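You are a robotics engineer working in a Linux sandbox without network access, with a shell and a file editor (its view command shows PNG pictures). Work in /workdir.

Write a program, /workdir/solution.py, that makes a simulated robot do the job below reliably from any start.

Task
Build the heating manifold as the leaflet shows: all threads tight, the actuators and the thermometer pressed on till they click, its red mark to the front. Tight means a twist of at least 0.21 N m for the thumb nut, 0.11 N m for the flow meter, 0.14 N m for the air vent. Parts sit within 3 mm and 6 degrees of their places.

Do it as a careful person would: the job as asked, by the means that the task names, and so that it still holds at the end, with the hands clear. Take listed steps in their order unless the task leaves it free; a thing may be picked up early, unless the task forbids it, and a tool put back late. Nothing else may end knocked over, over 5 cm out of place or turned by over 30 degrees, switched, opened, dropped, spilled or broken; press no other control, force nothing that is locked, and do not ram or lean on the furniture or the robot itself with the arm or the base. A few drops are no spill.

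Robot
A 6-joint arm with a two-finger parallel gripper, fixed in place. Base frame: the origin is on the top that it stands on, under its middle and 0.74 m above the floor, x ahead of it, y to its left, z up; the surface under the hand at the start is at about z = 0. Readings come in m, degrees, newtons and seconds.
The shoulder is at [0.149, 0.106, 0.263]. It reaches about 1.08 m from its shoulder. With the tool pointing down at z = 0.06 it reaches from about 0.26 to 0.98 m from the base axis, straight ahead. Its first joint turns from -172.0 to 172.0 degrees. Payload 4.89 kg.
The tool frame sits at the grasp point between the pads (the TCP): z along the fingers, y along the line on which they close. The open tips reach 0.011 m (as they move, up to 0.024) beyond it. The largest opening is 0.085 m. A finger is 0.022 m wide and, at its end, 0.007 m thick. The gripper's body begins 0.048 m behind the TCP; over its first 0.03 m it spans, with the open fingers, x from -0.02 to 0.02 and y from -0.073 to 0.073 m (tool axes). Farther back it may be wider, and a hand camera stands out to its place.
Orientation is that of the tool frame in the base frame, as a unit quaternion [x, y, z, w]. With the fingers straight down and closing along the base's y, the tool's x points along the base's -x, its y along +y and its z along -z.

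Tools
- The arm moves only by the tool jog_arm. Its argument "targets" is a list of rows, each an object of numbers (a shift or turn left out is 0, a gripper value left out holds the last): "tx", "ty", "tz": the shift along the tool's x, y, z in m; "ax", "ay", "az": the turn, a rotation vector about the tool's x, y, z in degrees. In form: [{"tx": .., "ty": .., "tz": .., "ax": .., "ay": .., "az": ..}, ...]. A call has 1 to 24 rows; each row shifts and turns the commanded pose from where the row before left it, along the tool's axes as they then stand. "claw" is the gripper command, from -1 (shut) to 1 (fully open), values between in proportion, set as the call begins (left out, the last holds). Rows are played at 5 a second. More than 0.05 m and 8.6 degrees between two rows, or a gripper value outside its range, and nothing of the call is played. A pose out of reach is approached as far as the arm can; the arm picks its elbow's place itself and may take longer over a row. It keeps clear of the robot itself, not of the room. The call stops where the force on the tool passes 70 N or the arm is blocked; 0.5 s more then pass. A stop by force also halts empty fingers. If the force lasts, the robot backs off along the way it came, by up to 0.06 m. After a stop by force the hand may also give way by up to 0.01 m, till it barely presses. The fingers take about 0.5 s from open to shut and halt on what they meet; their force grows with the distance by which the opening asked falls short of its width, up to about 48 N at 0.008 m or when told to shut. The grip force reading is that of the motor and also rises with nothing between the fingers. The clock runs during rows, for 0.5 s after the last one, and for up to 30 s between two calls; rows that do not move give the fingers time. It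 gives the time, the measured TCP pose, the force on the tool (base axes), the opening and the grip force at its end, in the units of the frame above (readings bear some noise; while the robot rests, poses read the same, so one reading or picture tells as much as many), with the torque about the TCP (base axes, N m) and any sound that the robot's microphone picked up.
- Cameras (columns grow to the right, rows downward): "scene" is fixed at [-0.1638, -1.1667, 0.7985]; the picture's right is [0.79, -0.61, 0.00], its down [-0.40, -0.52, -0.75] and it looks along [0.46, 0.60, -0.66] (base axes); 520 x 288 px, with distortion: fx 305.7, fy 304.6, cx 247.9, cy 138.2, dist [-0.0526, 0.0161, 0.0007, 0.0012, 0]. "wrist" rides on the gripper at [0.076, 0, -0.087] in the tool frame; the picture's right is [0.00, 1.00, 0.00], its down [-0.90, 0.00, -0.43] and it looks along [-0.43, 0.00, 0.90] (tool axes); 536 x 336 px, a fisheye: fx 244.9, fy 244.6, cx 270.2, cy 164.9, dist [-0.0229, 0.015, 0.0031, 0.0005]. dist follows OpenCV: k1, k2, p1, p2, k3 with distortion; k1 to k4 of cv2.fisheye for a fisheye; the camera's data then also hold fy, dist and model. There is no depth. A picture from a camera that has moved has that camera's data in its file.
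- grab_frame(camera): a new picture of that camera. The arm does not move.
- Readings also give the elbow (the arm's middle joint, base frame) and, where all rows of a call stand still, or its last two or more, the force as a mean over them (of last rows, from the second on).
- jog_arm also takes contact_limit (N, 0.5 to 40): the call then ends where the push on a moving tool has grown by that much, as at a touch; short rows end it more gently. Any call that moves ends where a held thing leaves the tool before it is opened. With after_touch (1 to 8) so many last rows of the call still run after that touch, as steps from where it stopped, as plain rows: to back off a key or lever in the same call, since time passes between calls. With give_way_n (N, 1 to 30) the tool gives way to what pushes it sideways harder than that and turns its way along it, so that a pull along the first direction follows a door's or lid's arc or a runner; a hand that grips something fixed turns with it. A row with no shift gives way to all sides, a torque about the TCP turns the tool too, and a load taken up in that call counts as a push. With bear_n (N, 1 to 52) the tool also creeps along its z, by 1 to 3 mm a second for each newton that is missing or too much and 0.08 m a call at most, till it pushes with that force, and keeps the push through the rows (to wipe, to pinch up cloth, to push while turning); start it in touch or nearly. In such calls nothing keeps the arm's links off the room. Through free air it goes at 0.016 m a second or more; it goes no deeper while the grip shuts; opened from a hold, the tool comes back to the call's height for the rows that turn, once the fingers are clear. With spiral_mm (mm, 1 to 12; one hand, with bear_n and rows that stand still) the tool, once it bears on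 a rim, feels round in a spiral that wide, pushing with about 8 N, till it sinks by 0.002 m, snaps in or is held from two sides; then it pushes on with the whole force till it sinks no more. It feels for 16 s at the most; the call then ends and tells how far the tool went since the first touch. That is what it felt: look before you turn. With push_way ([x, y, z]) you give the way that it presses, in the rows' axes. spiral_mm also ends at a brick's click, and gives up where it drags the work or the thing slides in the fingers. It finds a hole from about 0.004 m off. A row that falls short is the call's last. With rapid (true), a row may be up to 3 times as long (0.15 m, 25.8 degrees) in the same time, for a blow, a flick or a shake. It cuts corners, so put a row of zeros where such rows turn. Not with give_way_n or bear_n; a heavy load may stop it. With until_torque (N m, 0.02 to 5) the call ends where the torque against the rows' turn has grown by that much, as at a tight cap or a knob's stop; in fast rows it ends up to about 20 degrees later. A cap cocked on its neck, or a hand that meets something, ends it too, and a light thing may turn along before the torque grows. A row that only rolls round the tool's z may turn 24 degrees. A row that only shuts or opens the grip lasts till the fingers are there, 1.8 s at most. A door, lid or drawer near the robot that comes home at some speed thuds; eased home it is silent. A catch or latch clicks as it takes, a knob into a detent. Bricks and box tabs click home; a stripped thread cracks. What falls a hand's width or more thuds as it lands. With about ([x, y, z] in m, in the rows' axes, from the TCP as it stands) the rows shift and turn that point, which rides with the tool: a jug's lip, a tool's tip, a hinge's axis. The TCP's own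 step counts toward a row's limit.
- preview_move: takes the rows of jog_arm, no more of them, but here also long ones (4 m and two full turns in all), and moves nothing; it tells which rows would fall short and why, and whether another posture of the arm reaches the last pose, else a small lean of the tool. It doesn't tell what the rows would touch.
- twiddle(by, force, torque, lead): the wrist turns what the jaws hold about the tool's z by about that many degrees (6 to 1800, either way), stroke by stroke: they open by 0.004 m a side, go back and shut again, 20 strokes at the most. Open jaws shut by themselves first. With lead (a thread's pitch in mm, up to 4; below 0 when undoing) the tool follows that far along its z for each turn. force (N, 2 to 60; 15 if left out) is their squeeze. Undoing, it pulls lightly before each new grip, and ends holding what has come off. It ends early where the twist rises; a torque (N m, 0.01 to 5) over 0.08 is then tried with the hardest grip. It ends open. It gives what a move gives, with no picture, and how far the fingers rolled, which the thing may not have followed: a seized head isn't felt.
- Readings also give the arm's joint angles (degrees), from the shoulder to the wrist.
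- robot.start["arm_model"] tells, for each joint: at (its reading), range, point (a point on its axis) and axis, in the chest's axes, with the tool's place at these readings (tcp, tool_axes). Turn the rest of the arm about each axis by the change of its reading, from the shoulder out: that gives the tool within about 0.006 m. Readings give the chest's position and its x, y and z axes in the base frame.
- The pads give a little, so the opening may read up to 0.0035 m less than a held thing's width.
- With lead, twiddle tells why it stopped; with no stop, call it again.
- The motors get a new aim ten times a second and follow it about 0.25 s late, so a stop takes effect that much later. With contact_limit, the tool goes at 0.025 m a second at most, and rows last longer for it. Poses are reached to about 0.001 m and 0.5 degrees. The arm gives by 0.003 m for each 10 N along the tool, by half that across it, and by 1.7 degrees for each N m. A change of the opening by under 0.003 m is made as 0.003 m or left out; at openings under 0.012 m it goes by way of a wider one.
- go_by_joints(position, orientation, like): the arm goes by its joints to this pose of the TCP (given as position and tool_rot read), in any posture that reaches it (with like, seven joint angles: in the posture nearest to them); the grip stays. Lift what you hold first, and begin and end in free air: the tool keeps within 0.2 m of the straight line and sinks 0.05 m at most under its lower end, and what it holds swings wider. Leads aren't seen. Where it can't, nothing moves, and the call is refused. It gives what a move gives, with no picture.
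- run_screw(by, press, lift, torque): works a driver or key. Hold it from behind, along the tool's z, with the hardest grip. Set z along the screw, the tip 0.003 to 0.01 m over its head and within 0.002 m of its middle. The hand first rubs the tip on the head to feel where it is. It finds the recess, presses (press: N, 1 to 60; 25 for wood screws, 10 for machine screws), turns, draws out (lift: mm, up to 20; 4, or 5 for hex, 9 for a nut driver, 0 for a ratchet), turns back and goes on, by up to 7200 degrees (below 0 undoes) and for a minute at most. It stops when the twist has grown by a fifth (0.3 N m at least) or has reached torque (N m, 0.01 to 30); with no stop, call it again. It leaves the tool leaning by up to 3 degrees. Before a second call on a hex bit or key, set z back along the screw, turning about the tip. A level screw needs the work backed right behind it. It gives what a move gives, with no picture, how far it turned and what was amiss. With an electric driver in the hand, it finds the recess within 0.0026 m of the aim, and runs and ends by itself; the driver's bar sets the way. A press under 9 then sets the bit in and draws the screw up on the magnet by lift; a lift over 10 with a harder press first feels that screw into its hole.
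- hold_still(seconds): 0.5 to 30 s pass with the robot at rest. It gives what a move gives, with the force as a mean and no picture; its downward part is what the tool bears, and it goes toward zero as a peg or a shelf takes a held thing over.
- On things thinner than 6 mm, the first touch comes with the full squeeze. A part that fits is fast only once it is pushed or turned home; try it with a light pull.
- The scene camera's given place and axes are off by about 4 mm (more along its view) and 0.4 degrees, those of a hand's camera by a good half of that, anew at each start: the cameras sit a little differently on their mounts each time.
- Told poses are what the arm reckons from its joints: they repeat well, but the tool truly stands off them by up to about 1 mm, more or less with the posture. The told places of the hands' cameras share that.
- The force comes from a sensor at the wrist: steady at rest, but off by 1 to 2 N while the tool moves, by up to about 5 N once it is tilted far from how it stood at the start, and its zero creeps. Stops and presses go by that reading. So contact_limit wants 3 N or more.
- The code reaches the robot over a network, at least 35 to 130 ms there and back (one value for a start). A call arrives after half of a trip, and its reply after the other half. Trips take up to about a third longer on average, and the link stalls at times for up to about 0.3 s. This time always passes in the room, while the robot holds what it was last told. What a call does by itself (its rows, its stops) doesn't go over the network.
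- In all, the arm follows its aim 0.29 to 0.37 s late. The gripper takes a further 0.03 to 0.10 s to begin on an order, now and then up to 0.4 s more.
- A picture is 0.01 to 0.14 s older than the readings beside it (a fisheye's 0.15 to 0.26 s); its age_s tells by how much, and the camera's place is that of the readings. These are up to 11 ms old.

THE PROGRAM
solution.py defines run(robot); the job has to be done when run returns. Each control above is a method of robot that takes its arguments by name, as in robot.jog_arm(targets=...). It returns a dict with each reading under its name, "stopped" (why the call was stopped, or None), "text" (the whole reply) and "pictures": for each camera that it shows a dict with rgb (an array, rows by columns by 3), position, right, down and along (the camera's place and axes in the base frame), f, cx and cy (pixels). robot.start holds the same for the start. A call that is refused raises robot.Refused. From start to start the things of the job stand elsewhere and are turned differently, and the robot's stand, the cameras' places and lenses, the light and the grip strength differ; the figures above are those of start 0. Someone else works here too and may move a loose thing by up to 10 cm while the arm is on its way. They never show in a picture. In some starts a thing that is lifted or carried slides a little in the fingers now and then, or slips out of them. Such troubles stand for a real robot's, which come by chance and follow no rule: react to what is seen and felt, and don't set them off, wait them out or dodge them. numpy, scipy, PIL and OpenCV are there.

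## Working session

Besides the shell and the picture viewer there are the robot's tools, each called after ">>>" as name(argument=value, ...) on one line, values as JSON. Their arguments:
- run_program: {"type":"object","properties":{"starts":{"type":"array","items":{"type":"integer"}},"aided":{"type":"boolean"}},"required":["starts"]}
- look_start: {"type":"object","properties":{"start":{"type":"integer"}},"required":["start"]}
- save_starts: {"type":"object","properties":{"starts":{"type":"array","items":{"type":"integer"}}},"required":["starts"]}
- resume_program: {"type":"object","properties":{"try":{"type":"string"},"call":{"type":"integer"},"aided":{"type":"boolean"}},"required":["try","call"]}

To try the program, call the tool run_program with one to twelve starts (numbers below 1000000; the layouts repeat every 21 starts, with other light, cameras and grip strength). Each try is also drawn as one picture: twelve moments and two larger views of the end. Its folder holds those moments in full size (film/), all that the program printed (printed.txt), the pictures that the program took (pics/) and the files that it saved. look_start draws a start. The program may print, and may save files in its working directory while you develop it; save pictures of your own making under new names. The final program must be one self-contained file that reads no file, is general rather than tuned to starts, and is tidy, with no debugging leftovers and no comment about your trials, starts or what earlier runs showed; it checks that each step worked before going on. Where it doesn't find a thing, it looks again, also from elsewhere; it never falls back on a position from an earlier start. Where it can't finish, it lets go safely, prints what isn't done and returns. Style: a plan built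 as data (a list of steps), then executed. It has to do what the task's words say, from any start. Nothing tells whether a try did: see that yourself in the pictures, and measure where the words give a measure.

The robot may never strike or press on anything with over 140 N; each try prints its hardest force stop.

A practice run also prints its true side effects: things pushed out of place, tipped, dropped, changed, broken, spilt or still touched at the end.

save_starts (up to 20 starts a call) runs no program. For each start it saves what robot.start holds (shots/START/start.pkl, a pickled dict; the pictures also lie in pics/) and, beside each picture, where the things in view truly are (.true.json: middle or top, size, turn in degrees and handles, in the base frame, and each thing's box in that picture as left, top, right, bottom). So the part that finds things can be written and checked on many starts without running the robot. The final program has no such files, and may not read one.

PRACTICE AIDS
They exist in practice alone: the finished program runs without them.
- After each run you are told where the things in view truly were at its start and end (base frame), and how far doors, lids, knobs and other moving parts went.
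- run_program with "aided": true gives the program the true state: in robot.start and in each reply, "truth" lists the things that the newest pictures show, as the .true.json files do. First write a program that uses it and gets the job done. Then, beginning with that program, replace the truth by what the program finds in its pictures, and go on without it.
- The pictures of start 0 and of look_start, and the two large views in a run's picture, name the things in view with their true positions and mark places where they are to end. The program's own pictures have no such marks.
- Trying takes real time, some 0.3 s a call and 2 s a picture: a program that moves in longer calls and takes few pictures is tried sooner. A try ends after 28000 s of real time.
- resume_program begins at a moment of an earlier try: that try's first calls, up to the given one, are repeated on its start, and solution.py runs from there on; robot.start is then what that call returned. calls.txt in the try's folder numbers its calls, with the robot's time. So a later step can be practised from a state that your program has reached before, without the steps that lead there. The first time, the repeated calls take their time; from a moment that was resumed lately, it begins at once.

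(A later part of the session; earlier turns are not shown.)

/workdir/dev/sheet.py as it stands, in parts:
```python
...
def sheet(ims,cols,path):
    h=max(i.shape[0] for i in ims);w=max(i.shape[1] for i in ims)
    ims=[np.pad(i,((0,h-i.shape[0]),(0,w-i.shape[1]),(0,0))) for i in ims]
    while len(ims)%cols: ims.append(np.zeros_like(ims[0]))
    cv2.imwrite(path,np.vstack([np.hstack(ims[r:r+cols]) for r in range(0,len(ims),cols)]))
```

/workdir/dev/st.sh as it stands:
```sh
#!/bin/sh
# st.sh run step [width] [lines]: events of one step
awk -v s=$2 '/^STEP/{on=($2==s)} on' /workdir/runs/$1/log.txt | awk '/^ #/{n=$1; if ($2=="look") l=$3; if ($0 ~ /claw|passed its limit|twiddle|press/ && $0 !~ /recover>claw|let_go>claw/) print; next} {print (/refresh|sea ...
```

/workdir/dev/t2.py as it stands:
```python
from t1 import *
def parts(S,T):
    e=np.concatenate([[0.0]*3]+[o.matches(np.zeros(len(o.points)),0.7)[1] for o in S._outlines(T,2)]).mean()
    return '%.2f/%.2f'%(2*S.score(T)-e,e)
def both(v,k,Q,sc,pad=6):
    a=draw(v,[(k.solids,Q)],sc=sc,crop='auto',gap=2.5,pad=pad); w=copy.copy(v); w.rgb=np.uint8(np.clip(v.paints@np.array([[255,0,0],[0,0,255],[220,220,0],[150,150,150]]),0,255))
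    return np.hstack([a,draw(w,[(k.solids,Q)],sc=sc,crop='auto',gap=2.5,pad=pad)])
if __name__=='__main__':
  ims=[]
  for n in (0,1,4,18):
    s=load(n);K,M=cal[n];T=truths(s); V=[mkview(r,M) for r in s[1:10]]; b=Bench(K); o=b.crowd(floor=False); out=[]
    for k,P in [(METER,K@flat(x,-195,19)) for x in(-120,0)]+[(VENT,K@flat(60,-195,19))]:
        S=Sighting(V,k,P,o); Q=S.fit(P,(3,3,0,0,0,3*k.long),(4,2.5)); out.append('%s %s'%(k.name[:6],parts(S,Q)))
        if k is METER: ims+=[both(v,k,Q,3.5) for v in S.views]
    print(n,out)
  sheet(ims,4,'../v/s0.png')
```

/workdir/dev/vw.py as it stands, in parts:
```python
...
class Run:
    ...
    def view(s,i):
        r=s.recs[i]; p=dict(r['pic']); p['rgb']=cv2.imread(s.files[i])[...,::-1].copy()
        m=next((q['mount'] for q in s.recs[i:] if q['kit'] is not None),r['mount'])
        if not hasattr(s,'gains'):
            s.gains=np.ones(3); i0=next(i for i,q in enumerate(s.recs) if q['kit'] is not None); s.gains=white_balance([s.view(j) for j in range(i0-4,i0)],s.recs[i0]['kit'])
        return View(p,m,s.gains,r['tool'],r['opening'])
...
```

>>> run_program(starts=[60,61,63,64,65,66,67,68,69,70,71,72], aided=true)

```text
start 60: the program ran to its end; ended at 1642 s after 644 calls; force stops 0; side effects: none; picture: runs/029_start60/film.png
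truly, at the start (base frame, m): flow bar middle [0.419, 0.03, 0.052], turned 45.0 degrees; return bar middle [0.362, 0.087, 0.051], turned 45.0 degrees; clamp strap middle [0.249, 0.086, 0.019], turned -45.0 degrees; clamp strap middle [0.416, 0.261, 0.013], turned 159.0 degrees; lock ring middle [0.576, -0.39, 0.011], turned 49.0 degrees; adapter ring middle [0.735, -0.429, 0.018], turned 165.0 degrees; lock ring middle [0.44, -0.27, 0.015], turned 130.0 degrees; adapter ring middle [0.8, -0.384, 0.018], turned -131.0 degrees; lock ring middle [1.026, -0.291, 0.015], turned -48.0 degrees; adapter ring middle [0.885, -0.218, 0.018], turned -67.0 degrees; thumb nut middle [0.958, -0.291, 0.02], turned -115.0 degrees; thumb nut middle [0.82, -0.295, 0.02], turned -72.0 degrees; flow meter middle [0.647, -0.364, 0.05], turned -45.0 degrees; valve actuator middle [0.813, -0.488, 0.038], turned -45.0 degrees; flow meter middle [0.689, -0.322, 0.05], turned -45.0 degrees; valve actuator middle [0.877, -0.424, 0.038], turned -45.0 degrees
truly, at the end (base frame, m): flow bar middle [0.617, -0.101, 0.058], turned -45.0 degrees; return bar middle [0.553, -0.165, 0.056], turned -45.0 degrees; clamp strap middle [0.51, -0.059, 0.075], turned -45.0 degrees; clamp strap middle [0.674, -0.221, 0.075], turned 136.0 degrees; lock ring middle [0.605, -0.09, 0.089], turned 94.0 degrees; lock ring middle [0.641, -0.126, 0.089], turned 134.0 degrees; lock ring middle [0.676, -0.161, 0.089], turned 105.0 degrees; thumb nut middle [0.674, -0.221, 0.09], turned 96.0 degrees; thumb nut middle [0.51, -0.059, 0.09], turned 26.0 degrees; flow meter middle [0.677, -0.161, 0.111], turned 88.0 degrees; valve actuator middle [0.578, -0.189, 0.107], turned -15.0 degrees; flow meter middle [0.641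, -0.125, 0.111], turned 75.0 degrees; valve actuator middle [0.613, -0.225, 0.107], turned -45.0 degrees; flow meter middle [0.606, -0.09, 0.111], turned 87.0 degrees; valve actuator middle [0.542, -0.154, 0.107], turned -45.0 degrees; air vent middle [0.507, -0.119, 0.109], turned 77.0 degrees
[7 #252] flow meter: it doesn't go in
[15 #507] adapter ring: it isn't where it was
[19 #645] cpu 68

start 61: the program ran to its end; ended at 1526 s after 583 calls; force stops 0; side effects: none; picture: runs/029_start61/film.png
truly, at the start (base frame, m): flow bar middle [0.318, -0.225, 0.052], turned 0.0 degrees; return bar middle [0.318, -0.145, 0.051], turned 0.0 degrees; clamp strap middle [0.269, -0.045, 0.013], turned 29.0 degrees; clamp strap middle [0.419, -0.059, 0.019], turned -103.0 degrees; lock ring middle [0.109, -0.645, 0.011], turned 128.0 degrees; adapter ring middle [0.033, -0.723, 0.006], turned 170.0 degrees; lock ring middle [0.176, -0.473, 0.023], turned 57.0 degrees; adapter ring middle [0.284, -0.805, 0.018], turned -171.0 degrees; lock ring middle [0.282, -0.713, 0.023], turned 120.0 degrees; adapter ring middle [0.346, -0.723, 0.018], turned -120.0 degrees; thumb nut middle [0.506, -0.831, 0.014], turned -84.0 degrees; thumb nut middle [0.448, -0.73, 0.02], turned -90.0 degrees; flow meter middle [0.2, -0.665, 0.05], turned -90.0 degrees; valve actuator middle [0.247, -0.884, 0.038], turned -178.0 degrees; flow meter middle [0.26, -0.665, 0.05], turned -90.0 degrees; valve actuator middle [0.32, -0.87, 0.038], turned -90.0 degrees
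truly, at the end (base frame, m): flow bar middle [0.364, -0.46, 0.058], turned -90.0 degrees; return bar middle [0.274, -0.46, 0.056], turned -90.0 degrees; clamp strap middle [0.319, -0.584, 0.075], turned 90.0 degrees; clamp strap middle [0.319, -0.354, 0.075], turned -90.0 degrees; lock ring middle [0.365, -0.494, 0.089], turned 159.0 degrees; lock ring middle [0.364, -0.544, 0.089], turned 101.0 degrees; lock ring middle [0.364, -0.444, 0.089], turned 135.0 degrees; thumb nut middle [0.32, -0.584, 0.09], turned 26.0 degrees; thumb nut middle [0.319, -0.354, 0.09], turned 0.0 degrees; flow meter middle [0.364, -0.444, 0.111], turned 46.0 degrees; valve actuator middle [0.275, -0.545, 0.107], turned -148.0 degrees; flow meter middle [0.364, -0.494, 0.111], turned 31.0 degrees; valve actuator middle [0.274, -0.445, 0.107], turned -90.0 degrees; flow meter middle [0.365, -0.544, 0.111], turned 33.0 degrees; valve actuator middle [0.275, -0.495, 0.107], turned -105.0 degrees; air vent middle [0.274, -0.395, 0.109], turned 32.0 degrees
[19 #584] cpu 54

start 63: the program ran to its end; ended at 1551 s after 644 calls; force stops 0; side effects: none; picture: runs/029_start63/film.png
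truly, at the start (base frame, m): flow bar middle [0.318, -0.275, 0.052], turned 0.0 degrees; return bar middle [0.318, -0.195, 0.051], turned 0.0 degrees; clamp strap middle [0.237, -0.115, 0.019], turned -90.0 degrees; clamp strap middle [0.382, -0.081, 0.013], turned -64.0 degrees; lock ring middle [0.193, -0.552, 0.023], turned 102.0 degrees; adapter ring middle [0.19, -0.779, 0.018], turned -78.0 degrees; lock ring middle [0.097, -0.58, 0.011], turned -179.0 degrees; adapter ring middle [0.325, -0.863, 0.018], turned -94.0 degrees; lock ring middle [0.363, -0.782, 0.023], turned 124.0 degrees; adapter ring middle [0.436, -0.843, 0.018], turned -141.0 degrees; thumb nut middle [0.501, -0.904, 0.01], turned -91.0 degrees; thumb nut middle [0.487, -0.779, 0.02], turned 124.0 degrees; flow meter middle [0.2, -0.715, 0.05], turned -90.0 degrees; valve actuator middle [0.214, -0.907, 0.038], turned -12.0 degrees; flow meter middle [0.26, -0.715, 0.05], turned -90.0 degrees; valve actuator middle [0.313, -0.928, 0.038], turned -128.0 degrees
truly, at the end (base frame, m): flow bar middle [0.364, -0.511, 0.058], turned -90.0 degrees; return bar middle [0.274, -0.51, 0.056], turned -90.0 degrees; clamp strap middle [0.319, -0.405, 0.075], turned -90.0 degrees; clamp strap middle [0.319, -0.635, 0.075], turned -90.0 degrees; lock ring middle [0.364, -0.545, 0.089], turned 118.0 degrees; lock ring middle [0.364, -0.496, 0.089], turned -148.0 degrees; lock ring middle [0.364, -0.595, 0.089], turned 152.0 degrees; thumb nut middle [0.32, -0.635, 0.09], turned 79.0 degrees; thumb nut middle [0.319, -0.405, 0.09], turned -156.0 degrees; flow meter middle [0.364, -0.545, 0.111], turned 45.0 degrees; valve actuator middle [0.274, -0.495, 0.107], turned -12.0 degrees; flow meter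 middle [0.364, -0.595, 0.111], turned 31.0 degrees; valve actuator middle [0.274, -0.545, 0.107], turned -128.0 degrees; flow meter middle [0.364, -0.495, 0.111], turned 31.0 degrees; valve actuator middle [0.274, -0.595, 0.107], turned -106.0 degrees; air vent middle [0.274, -0.445, 0.109], turned 32.0 degrees
[5 #181] thumb nut: it slipped out of the fingers
[19 #645] cpu 74

start 64: the program ran to its end; ended at 1532 s after 564 calls; force stops 0; side effects: none; picture: runs/029_start64/film.png
truly, at the start (base frame, m): flow bar middle [0.318, -0.225, 0.052], turned 0.0 degrees; return bar middle [0.318, -0.145, 0.051], turned 0.0 degrees; clamp strap middle [0.237, -0.065, 0.019], turned -90.0 degrees; clamp strap middle [0.444, -0.014, 0.013], turned 22.0 degrees; lock ring middle [0.234, -0.725, 0.023], turned -136.0 degrees; adapter ring middle [0.068, -0.704, 0.006], turned -30.0 degrees; lock ring middle [0.126, -0.51, 0.015], turned -56.0 degrees; adapter ring middle [0.48, -0.858, 0.018], turned -86.0 degrees; lock ring middle [0.35, -0.712, 0.023], turned -12.0 degrees; adapter ring middle [0.405, -0.787, 0.018], turned 175.0 degrees; thumb nut middle [0.489, -0.791, 0.02], turned -58.0 degrees; thumb nut middle [0.322, -0.788, 0.02], turned -85.0 degrees; flow meter middle [0.2, -0.665, 0.05], turned -90.0 degrees; valve actuator middle [0.23, -0.87, 0.038], turned -90.0 degrees; flow meter middle [0.26, -0.665, 0.05], turned -90.0 degrees; valve actuator middle [0.32, -0.87, 0.038], turned -90.0 degrees
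truly, at the end (base frame, m): flow bar middle [0.364, -0.461, 0.058], turned -90.0 degrees; return bar middle [0.274, -0.46, 0.056], turned -90.0 degrees; clamp strap middle [0.319, -0.355, 0.075], turned -90.0 degrees; clamp strap middle [0.319, -0.585, 0.075], turned -90.0 degrees; lock ring middle [0.364, -0.445, 0.089], turned -121.0 degrees; lock ring middle [0.363, -0.546, 0.089], turned -165.0 degrees; lock ring middle [0.364, -0.495, 0.089], turned -12.0 degrees; thumb nut middle [0.319, -0.355, 0.09], turned 26.0 degrees; thumb nut middle [0.319, -0.585, 0.09], turned 2.0 degrees; flow meter middle [0.364, -0.495, 0.111], turned 48.0 degrees; valve actuator middle [0.274, -0.445, 0.107], turned -75.0 degrees; flow meter middle [0.364, -0.545, 0.111], turned 32.0 degrees; valve actuator middle [0.274, -0.495, 0.107], turned -75.0 degrees; flow meter middle [0.364, -0.445, 0.111], turned 33.0 degrees; valve actuator middle [0.274, -0.545, 0.107], turned 40.0 degrees; air vent middle [0.274, -0.395, 0.109], turned 31.0 degrees
[19 #565] cpu 52

start 65: the program ran to its end; ended at 1466 s after 561 calls; force stops 0; side effects: none; picture: runs/029_start65/film.png
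truly, at the start (base frame, m): flow bar middle [0.318, -0.175, 0.052], turned 0.0 degrees; return bar middle [0.318, -0.095, 0.051], turned 0.0 degrees; clamp strap middle [0.237, -0.015, 0.019], turned -90.0 degrees; clamp strap middle [0.471, 0.0, 0.013], turned 143.0 degrees; lock ring middle [0.155, -0.587, 0.023], turned 48.0 degrees; adapter ring middle [0.139, -0.748, 0.014], turned -104.0 degrees; lock ring middle [0.118, -0.685, 0.011], turned 163.0 degrees; adapter ring middle [0.34, -0.705, 0.018], turned 167.0 degrees; lock ring middle [0.469, -0.682, 0.023], turned 18.0 degrees; adapter ring middle [0.41, -0.747, 0.018], turned -90.0 degrees; thumb nut middle [0.477, -0.802, 0.02], turned 72.0 degrees; thumb nut middle [0.469, -0.735, 0.02], turned 25.0 degrees; flow meter middle [0.2, -0.615, 0.05], turned -90.0 degrees; valve actuator middle [0.23, -0.82, 0.038], turned -90.0 degrees; flow meter middle [0.26, -0.615, 0.05], turned -90.0 degrees; valve actuator middle [0.32, -0.82, 0.038], turned -90.0 degrees
truly, at the end (base frame, m): flow bar middle [0.365, -0.41, 0.058], turned -90.0 degrees; return bar middle [0.275, -0.41, 0.056], turned -90.0 degrees; clamp strap middle [0.32, -0.305, 0.075], turned -89.0 degrees; clamp strap middle [0.321, -0.534, 0.075], turned 90.0 degrees; lock ring middle [0.365, -0.394, 0.089], turned 108.0 degrees; lock ring middle [0.366, -0.444, 0.089], turned -167.0 degrees; lock ring middle [0.365, -0.495, 0.089], turned 32.0 degrees; thumb nut middle [0.32, -0.304, 0.09], turned 158.0 degrees; thumb nut middle [0.321, -0.534, 0.09], turned 118.0 degrees; flow meter middle [0.366, -0.494, 0.111], turned 44.0 degrees; valve actuator middle [0.275, -0.394, 0.107], turned -75.0 degrees; flow meter middle [0.366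, -0.444, 0.111], turned 34.0 degrees; valve actuator middle [0.275, -0.444, 0.107], turned -75.0 degrees; flow meter middle [0.365, -0.394, 0.111], turned 31.0 degrees; valve actuator middle [0.275, -0.494, 0.107], turned -75.0 degrees; air vent middle [0.275, -0.344, 0.109], turned 33.0 degrees
[19 #562] cpu 65

start 66: the program ran to its end; ended at 1664 s after 675 calls; force stops 1, the hardest at 70 N; side effects: none; picture: runs/029_start66/film.png
truly, at the start (base frame, m): flow bar middle [0.318, -0.275, 0.052], turned 0.0 degrees; return bar middle [0.318, -0.195, 0.051], turned 0.0 degrees; clamp strap middle [0.237, -0.115, 0.019], turned -90.0 degrees; clamp strap middle [0.451, -0.098, 0.013], turned 160.0 degrees; lock ring middle [0.116, -0.558, 0.015], turned 93.0 degrees; adapter ring middle [0.063, -0.821, 0.006], turned 137.0 degrees; lock ring middle [0.125, -0.905, 0.011], turned 152.0 degrees; adapter ring middle [0.432, -0.84, 0.018], turned 145.0 degrees; lock ring middle [0.284, -0.865, 0.023], turned -14.0 degrees; adapter ring middle [0.489, -0.917, 0.018], turned -22.0 degrees; thumb nut middle [0.375, -0.764, 0.02], turned -29.0 degrees; thumb nut middle [0.315, -0.781, 0.02], turned 1.0 degrees; flow meter middle [0.2, -0.715, 0.05], turned -90.0 degrees; valve actuator middle [0.23, -0.92, 0.038], turned -90.0 degrees; flow meter middle [0.26, -0.715, 0.05], turned -90.0 degrees; valve actuator middle [0.32, -0.92, 0.038], turned -90.0 degrees
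truly, at the end (base frame, m): flow bar middle [0.365, -0.511, 0.058], turned -90.0 degrees; return bar middle [0.274, -0.51, 0.056], turned -90.0 degrees; clamp strap middle [0.32, -0.405, 0.075], turned -90.0 degrees; clamp strap middle [0.319, -0.635, 0.075], turned 90.0 degrees; lock ring middle [0.364, -0.595, 0.089], turned 31.0 degrees; lock ring middle [0.365, -0.545, 0.089], turned -178.0 degrees; lock ring middle [0.364, -0.495, 0.089], turned 2.0 degrees; thumb nut middle [0.32, -0.635, 0.09], turned 63.0 degrees; thumb nut middle [0.32, -0.405, 0.09], turned 90.0 degrees; flow meter middle [0.365, -0.545, 0.111], turned 45.0 degrees; valve actuator middle [0.274, -0.595, 0.107], turned -93.0 degrees; flow meter middle [0.365, -0.595, 0.111], turned 34.0 degrees; valve actuator middle [0.274, -0.495, 0.107], turned -90.0 degrees; flow meter middle [0.365, -0.495, 0.111], turned 47.0 degrees; valve actuator middle [0.274, -0.545, 0.107], turned -105.0 degrees; air vent middle [0.274, -0.445, 0.109], turned 32.0 degrees
[2 #97] clamp strap: it isn't where it was
[16 #509] adapter ring: it slipped out of the fingers
[17 #566] valve actuator: it slipped out of the fingers
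[19 #676] cpu 76

start 67: the program ran to its end; ended at 1679 s after 691 calls; force stops 0; side effects: none; picture: runs/029_start67/film.png
truly, at the start (base frame, m): flow bar middle [0.318, -0.275, 0.052], turned 0.0 degrees; return bar middle [0.318, -0.195, 0.051], turned 0.0 degrees; clamp strap middle [0.237, -0.115, 0.019], turned -90.0 degrees; clamp strap middle [0.431, -0.09, 0.013], turned -130.0 degrees; lock ring middle [0.136, -0.59, 0.017], turned 144.0 degrees; adapter ring middle [0.146, -0.768, 0.017], turned 35.0 degrees; lock ring middle [0.236, -0.848, 0.023], turned -167.0 degrees; adapter ring middle [0.32, -0.847, 0.018], turned -90.0 degrees; lock ring middle [0.307, -0.773, 0.023], turned 97.0 degrees; adapter ring middle [0.448, -0.842, 0.018], turned 131.0 degrees; thumb nut middle [0.386, -0.78, 0.02], turned -90.0 degrees; thumb nut middle [0.501, -0.745, 0.013], turned -74.0 degrees; flow meter middle [0.2, -0.715, 0.05], turned -90.0 degrees; valve actuator middle [0.23, -0.92, 0.038], turned -90.0 degrees; flow meter middle [0.26, -0.715, 0.05], turned -90.0 degrees; valve actuator middle [0.309, -0.925, 0.038], turned 157.0 degrees
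truly, at the end (base frame, m): flow bar middle [0.365, -0.51, 0.058], turned -90.0 degrees; return bar middle [0.275, -0.51, 0.056], turned -90.0 degrees; clamp strap middle [0.32, -0.405, 0.075], turned -90.0 degrees; clamp strap middle [0.32, -0.634, 0.075], turned 90.0 degrees; lock ring middle [0.365, -0.595, 0.089], turned 84.0 degrees; lock ring middle [0.365, -0.495, 0.089], turned -105.0 degrees; lock ring middle [0.365, -0.545, 0.089], turned 107.0 degrees; thumb nut middle [0.32, -0.405, 0.09], turned -1.0 degrees; thumb nut middle [0.32, -0.635, 0.09], turned 173.0 degrees; flow meter middle [0.365, -0.594, 0.111], turned 41.0 degrees; valve actuator middle [0.275, -0.495, 0.107], turned -90.0 degrees; flow meter middle [0.365, -0.494, 0.111], turned -114.0 degrees; valve actuator middle [0.275, -0.545, 0.107], turned 156.0 degrees; flow meter middle [0.365, -0.544, 0.111], turned 32.0 degrees; valve actuator middle [0.275, -0.595, 0.107], turned -65.0 degrees; air vent middle [0.275, -0.445, 0.109], turned 28.0 degrees
[3 #126] clamp strap: it isn't where it was
[5 #194] thumb nut: the fingers missed it
[5 #201] thumb nut: there is none that the hand can get at
[6 #276] flow meter: it slipped out of the fingers
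[19 #692] cpu 116

start 68: the program ran to its end; ended at 1656 s after 673 calls; force stops 0; side effects: none; picture: runs/029_start68/film.png
truly, at the start (base frame, m): flow bar middle [0.318, -0.225, 0.052], turned 0.0 degrees; return bar middle [0.318, -0.145, 0.051], turned 0.0 degrees; clamp strap middle [0.237, -0.065, 0.019], turned -90.0 degrees; clamp strap middle [0.442, -0.029, 0.013], turned 26.0 degrees; lock ring middle [0.107, -0.552, 0.011], turned 92.0 degrees; adapter ring middle [0.171, -0.743, 0.018], turned 145.0 degrees; lock ring middle [0.192, -0.57, 0.023], turned 13.0 degrees; adapter ring middle [0.376, -0.727, 0.018], turned 128.0 degrees; lock ring middle [0.292, -0.764, 0.023], turned 160.0 degrees; adapter ring middle [0.41, -0.797, 0.018], turned -90.0 degrees; thumb nut middle [0.499, -0.763, 0.013], turned 103.0 degrees; thumb nut middle [0.504, -0.719, 0.012], turned 111.0 degrees; flow meter middle [0.2, -0.665, 0.05], turned -90.0 degrees; valve actuator middle [0.23, -0.87, 0.038], turned -90.0 degrees; flow meter middle [0.26, -0.665, 0.05], turned -90.0 degrees; valve actuator middle [0.306, -0.882, 0.038], turned 134.0 degrees
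truly, at the end (base frame, m): flow bar middle [0.364, -0.461, 0.058], turned -90.0 degrees; return bar middle [0.274, -0.461, 0.056], turned -90.0 degrees; clamp strap middle [0.319, -0.355, 0.075], turned -90.0 degrees; clamp strap middle [0.319, -0.585, 0.075], turned -90.0 degrees; lock ring middle [0.364, -0.494, 0.089], turned 122.0 degrees; lock ring middle [0.364, -0.544, 0.089], turned 44.0 degrees; lock ring middle [0.364, -0.444, 0.089], turned 175.0 degrees; thumb nut middle [0.319, -0.355, 0.09], turned -65.0 degrees; thumb nut middle [0.319, -0.585, 0.09], turned -67.0 degrees; flow meter middle [0.364, -0.445, 0.111], turned 46.0 degrees; valve actuator middle [0.274, -0.445, 0.107], turned -75.0 degrees; flow meter middle [0.364, -0.545, 0.111], turned 32.0 degrees; valve actuator middle [0.274, -0.495, 0.107], turned 133.0 degrees; flow meter middle [0.364, -0.495, 0.111], turned 32.0 degrees; valve actuator middle [0.274, -0.545, 0.107], turned -105.0 degrees; air vent middle [0.274, -0.395, 0.109], turned 34.0 degrees
[5 #204] thumb nut: the fingers missed it
[5 #217] thumb nut: the fingers missed it
[19 #674] cpu 96

start 69: the program ran to its end; ended at 1457 s after 575 calls; force stops 1, the hardest at 70 N; side effects: none; picture: runs/029_start69/film.png
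truly, at the start (base frame, m): flow bar middle [0.318, -0.275, 0.052], turned 0.0 degrees; return bar middle [0.318, -0.195, 0.051], turned 0.0 degrees; clamp strap middle [0.237, -0.115, 0.019], turned -90.0 degrees; clamp strap middle [0.402, -0.09, 0.019], turned 99.0 degrees; lock ring middle [0.138, -0.726, 0.017], turned -102.0 degrees; adapter ring middle [0.101, -0.565, 0.006], turned -66.0 degrees; lock ring middle [0.195, -0.773, 0.023], turned -96.0 degrees; adapter ring middle [0.499, -0.887, 0.014], turned 163.0 degrees; lock ring middle [0.348, -0.866, 0.023], turned -136.0 degrees; adapter ring middle [0.41, -0.847, 0.018], turned -90.0 degrees; thumb nut middle [0.386, -0.78, 0.02], turned -90.0 degrees; thumb nut middle [0.436, -0.769, 0.02], turned -31.0 degrees; flow meter middle [0.2, -0.715, 0.05], turned -90.0 degrees; valve actuator middle [0.23, -0.92, 0.038], turned -90.0 degrees; flow meter middle [0.26, -0.715, 0.05], turned -90.0 degrees; valve actuator middle [0.316, -0.935, 0.038], turned 113.0 degrees
truly, at the end (base frame, m): flow bar middle [0.365, -0.51, 0.058], turned -90.0 degrees; return bar middle [0.275, -0.51, 0.056], turned -90.0 degrees; clamp strap middle [0.319, -0.634, 0.075], turned -90.0 degrees; clamp strap middle [0.32, -0.405, 0.075], turned 90.0 degrees; lock ring middle [0.366, -0.594, 0.089], turned -30.0 degrees; lock ring middle [0.365, -0.545, 0.089], turned -82.0 degrees; lock ring middle [0.366, -0.495, 0.089], turned -122.0 degrees; thumb nut middle [0.32, -0.404, 0.09], turned 8.0 degrees; thumb nut middle [0.32, -0.634, 0.09], turned 75.0 degrees; flow meter middle [0.365, -0.495, 0.111], turned 22.0 degrees; valve actuator middle [0.275, -0.495, 0.107], turned -90.0 degrees; flow meter middle [0.365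, -0.545, 0.111], turned 33.0 degrees; valve actuator middle [0.275, -0.595, 0.107], turned 113.0 degrees; flow meter middle [0.365, -0.595, 0.111], turned 34.0 degrees; valve actuator middle [0.275, -0.545, 0.107], turned -105.0 degrees; air vent middle [0.275, -0.445, 0.109], turned 33.0 degrees
[19 #576] cpu 68

start 70: the program ran to its end; ended at 1468 s after 541 calls; force stops 0; side effects: none; picture: runs/029_start70/film.png
truly, at the start (base frame, m): flow bar middle [0.318, -0.275, 0.052], turned 0.0 degrees; return bar middle [0.318, -0.195, 0.051], turned 0.0 degrees; clamp strap middle [0.237, -0.115, 0.019], turned -90.0 degrees; clamp strap middle [0.447, -0.094, 0.013], turned -129.0 degrees; lock ring middle [0.095, -0.715, 0.011], turned 164.0 degrees; adapter ring middle [0.216, -0.867, 0.018], turned -75.0 degrees; lock ring middle [0.128, -0.891, 0.011], turned -129.0 degrees; adapter ring middle [0.351, -0.841, 0.018], turned -61.0 degrees; lock ring middle [0.324, -0.763, 0.023], turned 86.0 degrees; adapter ring middle [0.442, -0.857, 0.018], turned 121.0 degrees; thumb nut middle [0.386, -0.78, 0.02], turned -90.0 degrees; thumb nut middle [0.448, -0.78, 0.02], turned -90.0 degrees; flow meter middle [0.2, -0.715, 0.05], turned -90.0 degrees; valve actuator middle [0.218, -0.937, 0.038], turned -62.0 degrees; flow meter middle [0.26, -0.715, 0.05], turned -90.0 degrees; valve actuator middle [0.306, -0.918, 0.038], turned -177.0 degrees
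truly, at the end (base frame, m): flow bar middle [0.364, -0.51, 0.058], turned -90.0 degrees; return bar middle [0.274, -0.51, 0.056], turned -90.0 degrees; clamp strap middle [0.319, -0.404, 0.075], turned -90.0 degrees; clamp strap middle [0.32, -0.634, 0.075], turned -90.0 degrees; lock ring middle [0.364, -0.494, 0.089], turned -166.0 degrees; lock ring middle [0.364, -0.544, 0.089], turned -99.0 degrees; lock ring middle [0.365, -0.594, 0.089], turned 101.0 degrees; thumb nut middle [0.319, -0.404, 0.09], turned -1.0 degrees; thumb nut middle [0.32, -0.634, 0.09], turned 2.0 degrees; flow meter middle [0.364, -0.495, 0.111], turned 45.0 degrees; valve actuator middle [0.274, -0.494, 0.107], turned -63.0 degrees; flow meter middle [0.365, -0.595, 0.111], turned 33.0 degrees; valve actuator middle [0.274, -0.544, 0.107], turned -177.0 degrees; flow meter middle [0.365, -0.545, 0.111], turned 30.0 degrees; valve actuator middle [0.274, -0.594, 0.107], turned -77.0 degrees; air vent middle [0.274, -0.444, 0.109], turned 32.0 degrees
[19 #542] cpu 78

start 71: the program ran to its end; ended at 1489 s after 591 calls; force stops 0; side effects: none; picture: runs/029_start71/film.png
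truly, at the start (base frame, m): flow bar middle [0.318, -0.275, 0.052], turned 0.0 degrees; return bar middle [0.318, -0.195, 0.051], turned 0.0 degrees; clamp strap middle [0.237, -0.115, 0.019], turned -90.0 degrees; clamp strap middle [0.433, -0.064, 0.013], turned -172.0 degrees; lock ring middle [0.124, -0.804, 0.011], turned -37.0 degrees; adapter ring middle [0.051, -0.617, 0.006], turned -90.0 degrees; lock ring middle [0.167, -0.599, 0.023], turned -160.0 degrees; adapter ring middle [0.32, -0.847, 0.018], turned -90.0 degrees; lock ring middle [0.319, -0.78, 0.023], turned -90.0 degrees; adapter ring middle [0.427, -0.84, 0.018], turned 72.0 degrees; thumb nut middle [0.367, -0.774, 0.02], turned -156.0 degrees; thumb nut middle [0.486, -0.923, 0.02], turned -113.0 degrees; flow meter middle [0.2, -0.715, 0.05], turned -90.0 degrees; valve actuator middle [0.239, -0.919, 0.038], turned 13.0 degrees; flow meter middle [0.26, -0.715, 0.05], turned -90.0 degrees; valve actuator middle [0.32, -0.92, 0.038], turned -90.0 degrees
truly, at the end (base frame, m): flow bar middle [0.365, -0.51, 0.058], turned -90.0 degrees; return bar middle [0.274, -0.511, 0.056], turned -90.0 degrees; clamp strap middle [0.32, -0.405, 0.075], turned -89.0 degrees; clamp strap middle [0.321, -0.634, 0.075], turned -90.0 degrees; lock ring middle [0.365, -0.544, 0.089], turned -7.0 degrees; lock ring middle [0.364, -0.494, 0.089], turned -145.0 degrees; lock ring middle [0.366, -0.594, 0.089], turned -75.0 degrees; thumb nut middle [0.32, -0.634, 0.09], turned -66.0 degrees; thumb nut middle [0.319, -0.404, 0.09], turned 36.0 degrees; flow meter middle [0.365, -0.595, 0.111], turned 48.0 degrees; valve actuator middle [0.275, -0.545, 0.107], turned 13.0 degrees; flow meter middle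 [0.365, -0.545, 0.111], turned 31.0 degrees; valve actuator middle [0.275, -0.595, 0.107], turned -90.0 degrees; flow meter middle [0.365, -0.495, 0.111], turned 30.0 degrees; valve actuator middle [0.274, -0.495, 0.107], turned -104.0 degrees; air vent middle [0.274, -0.445, 0.109], turned 31.0 degrees
[9 #296] lock ring: it isn't where it was
[19 #592] cpu 50

start 72: the program ran to its end; ended at 1192 s after 413 calls; force stops 0; side effects: none; picture: runs/029_start72/film.png
truly, at the start (base frame, m): flow bar middle [0.419, 0.03, 0.052], turned 45.0 degrees; return bar middle [0.362, 0.087, 0.051], turned 45.0 degrees; clamp strap middle [0.378, -0.192, 0.013], turned 99.0 degrees; clamp strap middle [0.329, 0.209, 0.013], turned -153.0 degrees; lock ring middle [0.549, -0.329, 0.023], turned 82.0 degrees; adapter ring middle [0.73, -0.506, 0.018], turned -29.0 degrees; lock ring middle [0.615, -0.437, 0.011], turned 24.0 degrees; adapter ring middle [0.773, -0.35, 0.018], turned -58.0 degrees; lock ring middle [1.039, -0.326, 0.015], turned 88.0 degrees; adapter ring middle [0.919, -0.235, 0.018], turned -151.0 degrees; thumb nut middle [0.825, -0.295, 0.02], turned 129.0 degrees; thumb nut middle [0.875, -0.202, 0.02], turned -135.0 degrees; flow meter middle [0.647, -0.364, 0.05], turned -45.0 degrees; valve actuator middle [0.813, -0.488, 0.038], turned -45.0 degrees; flow meter middle [0.689, -0.322, 0.05], turned -45.0 degrees; valve actuator middle [0.877, -0.424, 0.038], turned -45.0 degrees
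truly, at the end (base frame, m): flow bar middle [0.631, -0.115, 0.058], turned 135.0 degrees; return bar middle [0.554, -0.167, 0.056], turned -45.0 degrees; clamp strap middle [0.511, -0.06, 0.075], turned 135.0 degrees; clamp strap middle [0.675, -0.222, 0.075], turned 135.0 degrees; lock ring middle [0.549, -0.329, 0.023], turned 82.0 degrees; adapter ring middle [0.73, -0.506, 0.018], turned -29.0 degrees; lock ring middle [0.615, -0.437, 0.011], turned 24.0 degrees; adapter ring middle [0.773, -0.35, 0.018], turned -58.0 degrees; lock ring middle [1.039, -0.326, 0.015], turned 88.0 degrees; adapter ring middle [0.919, -0.236, 0.018], turned -151.0 degrees; thumb nut middle [0.511, -0.06, 0.09], turned -140.0 degrees; thumb nut middle [0.674, -0.222, 0.09], turned -66.0 degrees; flow meter middle [0.606, -0.091, 0.111], turned 91.0 degrees; valve actuator middle [0.813, -0.488, 0.038], turned -45.0 degrees; flow meter middle [0.642, -0.126, 0.111], turned 54.0 degrees; valve actuator middle [0.877, -0.424, 0.038], turned -45.0 degrees
[0 #43] flow bar: it slipped out of the fingers
[8 #292] flow meter: it doesn't go in
[8 #303] flow meter: it doesn't go in
[8 #329] flow meter: it doesn't go in
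[8 #340] flow meter: it doesn't go in
[8 #367] flow meter: it doesn't go in
[8 #379] flow meter: it doesn't go in
[8 #406] flow meter: it doesn't go in
[8 #406] Stopped: the flow meter could not be fitted. Not fitted: flow meter, lock ring, lock ring, lock ring, air vent, thermometer, adapter ring, adapter ring, adapter ring, valve actuator, valve actuator, valve actuator
[8 #414] cpu 75
```

```bash
cd /workdir; dev/st.sh 029_start72 0 190 60; echo; dev/st.sh 029_start72 1 190 20;  dev/st.sh 029_start72 6 190 12
```

```text
STEP 0 flow bar cpu 49
 v12 r 0.58 [7,245,61] true-est [1,-0.1,0.1] tilt 0/0
 #39 t87 take>claw [7.3,245.4,71.6] r-60 l0 F [1,0,0] w36.0/38 
 took lean 0 cost 0 in hand [0.3,0,36.6]
!! it slipped out of the fingers
 newcomer []
 v15 search 3 missing [] flow b 0.48 [7,245,61] t0
 v16 r 0.48 [6,244,61] true-est [-13.6,-12.7,0.1] tilt 0/0
 #64 t121 take>claw [4.8,244.6,70.9] r119 l0 F [0,1,1] w36.0/37 
 took lean 0 cost 0 in hand [0.7,0,35.9]
 hold [3.3,0.7,34.4] lean 0.3 true-est [13.4,-15,-1.5] tilt 0/1
 host True [1.09,-0.54,0] 0.06 no truth
 hold [3.6,0.3,34.4] lean 0.6 true-est [13.9,-15.1,-0.9] tilt 1/1
 host True [0.7,-0.9,0] -0.01 no truth
 v19 sits no 0.41
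 confirm 0.49 true-est [14.4,-13.2,-0.1] tilt 0/0 

STEP 1 return bar cpu 53
 v23 r 0.60 [7,325,61] true-est [0.5,0.3,-0.9] tilt 0/0
 #94 t162 take>claw [6.9,325,71.3] r-52 l1 F [0,0,1] w36.0/37 
 took lean 0 cost 0 in hand [-0.3,0,36.3]
 hold [0.2,0.7,40.3] lean 0.1 true-est [-0.4,-0.9,-2.8] tilt 0/1
 host True [0.61,-0.96,0] -0.00 no truth
 hold [0.2,0.4,40.5] lean 0.1 true-est [-0.3,-1.1,-2.5] tilt 0/1
 host True [0.48,-0.94,0] 0.06 no truth
 confirm 0.62 true-est [-0.5,-0.8,-1.1] tilt 0/0 
STEP 6 flow meter cpu 65
 v48 r 0.69 [-119,-196,50] true-est [-0.8,-0.4,0.5] tilt 0/0
 #226 t643 take>claw [-119.2,-195.4,67] r62 l0 F [1,1,0] w20.8/46 
 took lean 0 cost 0 in hand [0.2,0,48]
 hold [-0.3,0.1,48.3] lean 0.9 true-est [-0.1,-0.2,0.9] tilt 1/1
 host True [44.52,0.04,41.2] 90.09 true-est [14.3,-13.4,-0.1] tilt 0/0
 #234 t661 insert>feel_round>press [44.9,25.2,133.7] r-54 l0 F [0,0,9] w20.8/46 the tool went since the first touch: [-0.0002,-0.0001,0] ; stopped in row 5: it sank and bears again,or is hel
 #235 t714 screw>twiddle [45.5,24.8,129.1] r126 l1 F [1,0,0] w31.6/0 fingers rolled: 900.0 ; strokes: 6
 #236 t738 screw>twiddle [45,24.7,127.7] r86 l1 F [1,0,0] w31.6/0 fingers rolled: 172.0 ; strokes: 3 ; stopped: the twist at the wrist rose to the torque asked for
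 #237 t740 screw>claw [45,24.7,127.7] r86 l1 F [1,0,0] w31.6/0 
 confirm 0.62 true-est [-0.1,0,0.3] tilt 0/0 
```

```bash
cd /workdir && dev/st.sh 029_start60 7 190 30; echo; dev/st.sh 029_start67 5 170 50; echo; dev/st.sh 029_start68 5 170 50
```

```text
STEP 7 flow meter cpu 40
 v48 r 0.84 [-59,-196,50] true-est [0.1,0.8,0.5] tilt 0/0
 #239 t766 take>claw [-58.9,-195.8,66.5] r52 l0 F [0,0,0] w21.2/39 
 took lean 0 cost 0 in hand [0.1,0,47.4]
 hold [1.1,0.2,46.7] lean 0.3 true-est [1.4,0.8,0.1] tilt 0/0
 host True [45.01,1.34,41.2] 89.81 true-est [0.1,0.4,0] tilt 0/0
 #248 t797 insert>feel_round>press [44.5,-22,132.6] r-57 l2 F [1,-1,7] w21.2/39 the tool went since the first touch: [-0.0023,0.0006,-0.0005]
!! it doesn't go in
 hold [0.5,0.1,46.2] lean 0.2 true-est [0.7,1.2,-0.4] tilt 0/2
 host True [44.92,2.84,41.2] 89.98 true-est [0.3,0.4,0] tilt 0/0
 #261 t817 insert>feel_round>press [45,-22.3,132.8] r-55 l0 F [-1,0,8] w21.2/39 the tool went since the first touch: [-0.0002,-0.0001,0] ; stopped in row 5: it sank and bears again,or is hel
 #262 t870 screw>twiddle [44.6,-22.1,128.5] r124 l1 F [0,0,0] w31.7/0 fingers rolled: 900.0 ; strokes: 6
 #263 t895 screw>twiddle [44.6,-22.2,127.5] r84 l1 F [-1,0,0] w31.7/0 fingers rolled: 158.0 ; strokes: 3 ; stopped: the twist at the wrist rose to the torque asked for
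 #264 t896 screw>claw [44.6,-22.2,127.5] r84 l1 F [-1,0,0] w31.7/0 
 confirm 0.73 true-est [-0.3,0.4,0.4] tilt 0/0 

STEP 5 thumb nut cpu 46
 v39 r 0.71 [180,-226,14] true-est [-0.3,0.4,-1] tilt 65/66
 v40 r 0.79 [181,-225,13] true-est [-0.7,-0.2,0] tilt 66/66
 v41 r 0.80 [181,-225,13] true-est [-0.6,-0.3,0.1] tilt 66/66
 #192 t472 take>claw [180.8,-229.5,39.8] r-98 l12 F [0,0,1] w42.9/0 
!! the fingers missed it
 v42 r 0.81 [180,-225,14] true-est [-0.2,-0.4,-1.3] tilt 65/66
 v43 r 0.84 [181,-225,13] true-est [-0.7,-0.3,-0.3] tilt 65/66
!! there is none that the hand can get at
 v48 search 5 missing [] flow m 0.87 [-120,-195,50] t0 | valve 0.84 [-91,-400,37] t0 | flow m 0.82 [-60,-195,50] t0 | lock r 0.81 [-85,-328,23] t0 | air ve 0.79 [59,-195,
 v49 r 0.71 [180,-225,14] true-est [-0.3,0.2,-1.1] tilt 64/66
 v50 r 0.78 [180,-225,13] true-est [-0.6,-0.1,-0.2] tilt 66/66
 v51 r 0.79 [180,-225,13] true-est [-0.5,-0.3,0] tilt 66/66
 #232 t563 take>claw [181.3,-228.6,39.7] r-99 l12 F [0,1,3] w27.8/49 
 took lean 75 cost 108.0 in hand [10.9,0,28.7]
 v52 r 0.76 [-3,245,20] true-est [-0.8,0.4,0.1] tilt 0/0
 #245 t588 take>claw [-3.5,245.1,42.9] r-143 l0 F [-1,0,1] w27.4/49 
 took lean 0 cost 0 in hand [0.3,0,30.9]
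 hold [0.6,0,31.8] lean 0.0 true-est [1,0.1,-2.7] tilt 0/0
 host True [-0.33,0.5,0] -0.09 no truth
 #256 t656 screw>twiddle [-0.5,-114.7,120.2] r116 l0 F [0,0,1] w41.1/0 fingers rolled: 900.0 ; strokes: 6
 #257 t717 screw>twiddle [-0.7,-114.6,117.1] r116 l0 F [0,-1,1] w41.1/0 fingers rolled: 900.0 ; strokes: 6
 #258 t752 screw>twiddle [-0.6,-114.4,115.9] r84 l0 F [0,0,1] w41.4/0 fingers rolled: 349.0 ; strokes: 4 ; stopped: the twist at the wrist rose to the torque asked for
 #259 t753 screw>claw [-0.6,-114.4,115.9] r84 l0 F [0,0,1] w41.4/0 
 confirm 0.79 true-est [-0.4,-0.4,0.1] tilt 0/0 

STEP 5 thumb nut cpu 51
 v39 r 0.80 [185,-249,12] true-est [0,0.4,-0.2] tilt 46/48
 v40 r 0.83 [184,-248,12] true-est [0.6,-0.4,0.4] tilt 50/48
 v41 r 0.84 [184,-248,12] true-est [0.7,-0.4,0.4] tilt 50/48
 #202 t498 take>claw [186,-260.9,42.2] r128 l20 F [0,1,1] w44.0/0 
!! the fingers missed it
 v42 r 0.78 [183,-248,12] true-est [1.1,-0.2,-0.2] tilt 50/48
 v43 r 0.80 [184,-248,11] true-est [0.4,-0.4,0.8] tilt 49/48
 v44 r 0.81 [184,-248,12] true-est [0.5,-0.1,0.1] tilt 49/48
 #215 t522 take>claw [186.4,-260.3,41.6] r-52 l19 F [-1,1,0] w44.0/0 
!! the fingers missed it
 v49 search 5 missing [] flow m 0.84 [-120,-195,49] t0 | flow m 0.81 [0,-195,49] t0 | flow m 0.81 [-60,-194,49] t0 | valve 0.79 [-90,-399,37] t0 | thermo 0.79 [120,-194,2
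 v50 r 0.75 [184,-249,12] true-est [0.8,0.1,0.4] tilt 47/48
 v51 r 0.79 [184,-248,11] true-est [0.8,-0.2,0.8] tilt 48/48
 v52 r 0.81 [184,-248,12] true-est [0.8,-0.6,-0.5] tilt 50/48
 v53 r 0.81 [184,-248,12] true-est [0.8,-0.6,-0.5] tilt 50/48
 #247 t578 take>claw [191,-254.9,35.2] r153 l10 F [0,1,0] w27.4/28 
 took lean 40 cost 40 in hand [-11.3,0,30.3]
 v54 r 0.65 [-1,250,20] true-est [0.2,0.2,0] tilt 0/0
 #263 t606 take>claw [-1.5,250.3,42.3] r-19 l0 F [0,0,0] w27.4/28 
 took lean 0 cost 0 in hand [-0.3,0,30.3]
 hold [-0.1,-0.5,30.4] lean 0.5 true-est [-0.4,0.5,0.9] tilt 1/0
 host True [0.03,0.42,0] -0.05 no truth
 #272 t674 screw>twiddle [0.2,-114.6,116.3] r118 l1 F [0,0,0] w41.4/0 fingers rolled: 900.0 ; strokes: 6
 #273 t734 screw>twiddle [0.6,-114.9,113.3] r118 l1 F [0,0,-1] w41.4/0 fingers rolled: 900.0 ; strokes: 6
 #274 t769 screw>twiddle [0,-114.5,111.9] r100 l1 F [0,1,-1] w41.4/0 fingers rolled: 349.0 ; strokes: 4 ; stopped: the twist at the wrist rose to the torque asked for
 #275 t770 screw>claw [-0.1,-114.4,111.9] r100 l1 F [0,1,-1] w38.5/0 
 confirm 0.78 true-est [0.5,0,0] tilt 0/0 
```

```bash
cd /workdir && grep -E "^ #(18[6-9]|19[0-3]|22[6-9]|23[0-3]) " runs/029_start67/log.txt | cut -c1-170; grep -E "^ #(19[6-9]|20[0-3]|21[0-5]) " runs/029_start68/log.txt | cut -c1-170; cd dev; export OMP_NUM_THREADS=1 OPENBLAS_NUM_THREADS=1 && cat > e.py <<'E'
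from vw import *
R=Run('029_start72')
sheet([R.view(i).rgb[...,::-1] for i in (12,13,14,15,16,17,19,20,21)],3,'../v/s0.png')
E
python e.py
```

```text
 #186 t462 fetch>approach>travel>follow [178.0, -237.6, 82.1] r-99 l12 F [-0.0, 1.0, 0.0] w42.9/0 
 #187 look 41 fetch>approach
 #188 t467 fetch>take>advance>feel_to [179.9, -230.8, 50.1] r-99 l12 F [0.0, 1.0, 1.0] w42.9/0 
 #189 t468 fetch>take>advance>feel_to [180.8, -230.1, 48.0] r-98 l12 F [1.0, 1.0, 1.0] w42.9/0 
 #190 t469 fetch>take>advance>feel_to [180.6, -230.2, 45.6] r-98 l12 F [0.0, 0.0, 1.0] w42.9/0 
 #191 t471 fetch>take>advance>feel_to [180.8, -229.2, 39.4] r-98 l12 F [-0.0, -0.0, 0.0] w42.9/0 stopped in row 5: touch
 #192 t472 fetch>take>claw [180.8, -229.5, 39.8] r-98 l12 F [-0.0, -0.0, 1.0] w42.9/0 
 #193 t473 fetch>take>withdraw>follow [178.3, -237.3, 81.5] r-99 l12 F [0.0, 1.0, 0.0] w42.9/0 
 #226 t552 fetch>approach>travel>follow [178.1, -237.6, 79.3] r-100 l12 F [-0.0, 1.0, 1.0] w44.0/0 
 #227 look 51 fetch>approach
 #228 t557 fetch>take>advance>feel_to [180.3, -231.4, 51.3] r-99 l12 F [0.0, 0.0, 1.0] w44.0/0 
 #229 t558 fetch>take>advance>feel_to [180.8, -230.3, 47.7] r-99 l12 F [-0.0, 1.0, 0.0] w44.0/0 
 #230 t560 fetch>take>advance>feel_to [181.3, -228.4, 37.5] r-99 l12 F [0.0, 0.0, 2.0] w44.0/0 stopped in row 6: touch
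 #231 t561 fetch>take>back_off>follow [181.3, -228.5, 39.6] r-98 l12 F [0.0, 1.0, 1.0] w44.0/0 
 #232 t563 fetch>take>claw [181.3, -228.6, 39.7] r-99 l12 F [-0.0, 1.0, 3.0] w27.8/49 
 #233 t564 fetch>take>lift_out>follow [181.4, -228.4, 58.9] r-99 l12 F [0.0, 1.0, -0.0] w27.8/49 
 #196 t489 fetch>approach>travel>follow [179.6, -270.2, 79.4] r130 l19 F [-1.0, 1.0, 0.0] w38.1/0 
 #197 look 41 fetch>approach
 #198 t492 fetch>approach>follow [179.3, -271.2, 79.6] r127 l20 F [-1.0, 1.0, 0.0] w44.0/0 
 #199 t494 fetch>take>advance>feel_to [184.2, -263.0, 49.7] r128 l20 F [-1.0, 0.0, 0.0] w44.0/0 
 #200 t495 fetch>take>advance>feel_to [184.7, -262.0, 46.8] r128 l20 F [-1.0, -0.0, 0.0] w44.0/0 
 #201 t497 fetch>take>advance>feel_to [186.1, -260.8, 42.2] r128 l19 F [-1.0, 1.0, 1.0] w44.0/0 stopped in row 6: touch
 #202 t498 fetch>take>claw [186.0, -260.9, 42.2] r128 l20 F [0.0, 1.0, 1.0] w44.0/0 
 #203 t500 fetch>take>withdraw>follow [178.8, -271.5, 78.2] r127 l20 F [-1.0, 1.0, -0.0] w44.0/0 
 #211 t516 fetch>approach>travel>follow [177.9, -270.5, 77.6] r-52 l19 F [-0.0, 1.0, 0.0] w44.0/0 
 #212 look 44 fetch>approach
 #213 t519 fetch>take>advance>feel_to [184.3, -262.6, 50.1] r-53 l19 F [-0.0, 0.0, 0.0] w44.0/0 
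 #214 t521 fetch>take>advance>feel_to [186.4, -260.3, 41.6] r-52 l19 F [-1.0, 1.0, -0.0] w44.0/0 stopped in row 7: touch
 #215 t522 fetch>take>claw [186.4, -260.3, 41.6] r-52 l19 F [-1.0, 1.0, -0.0] w44.0/0 
```

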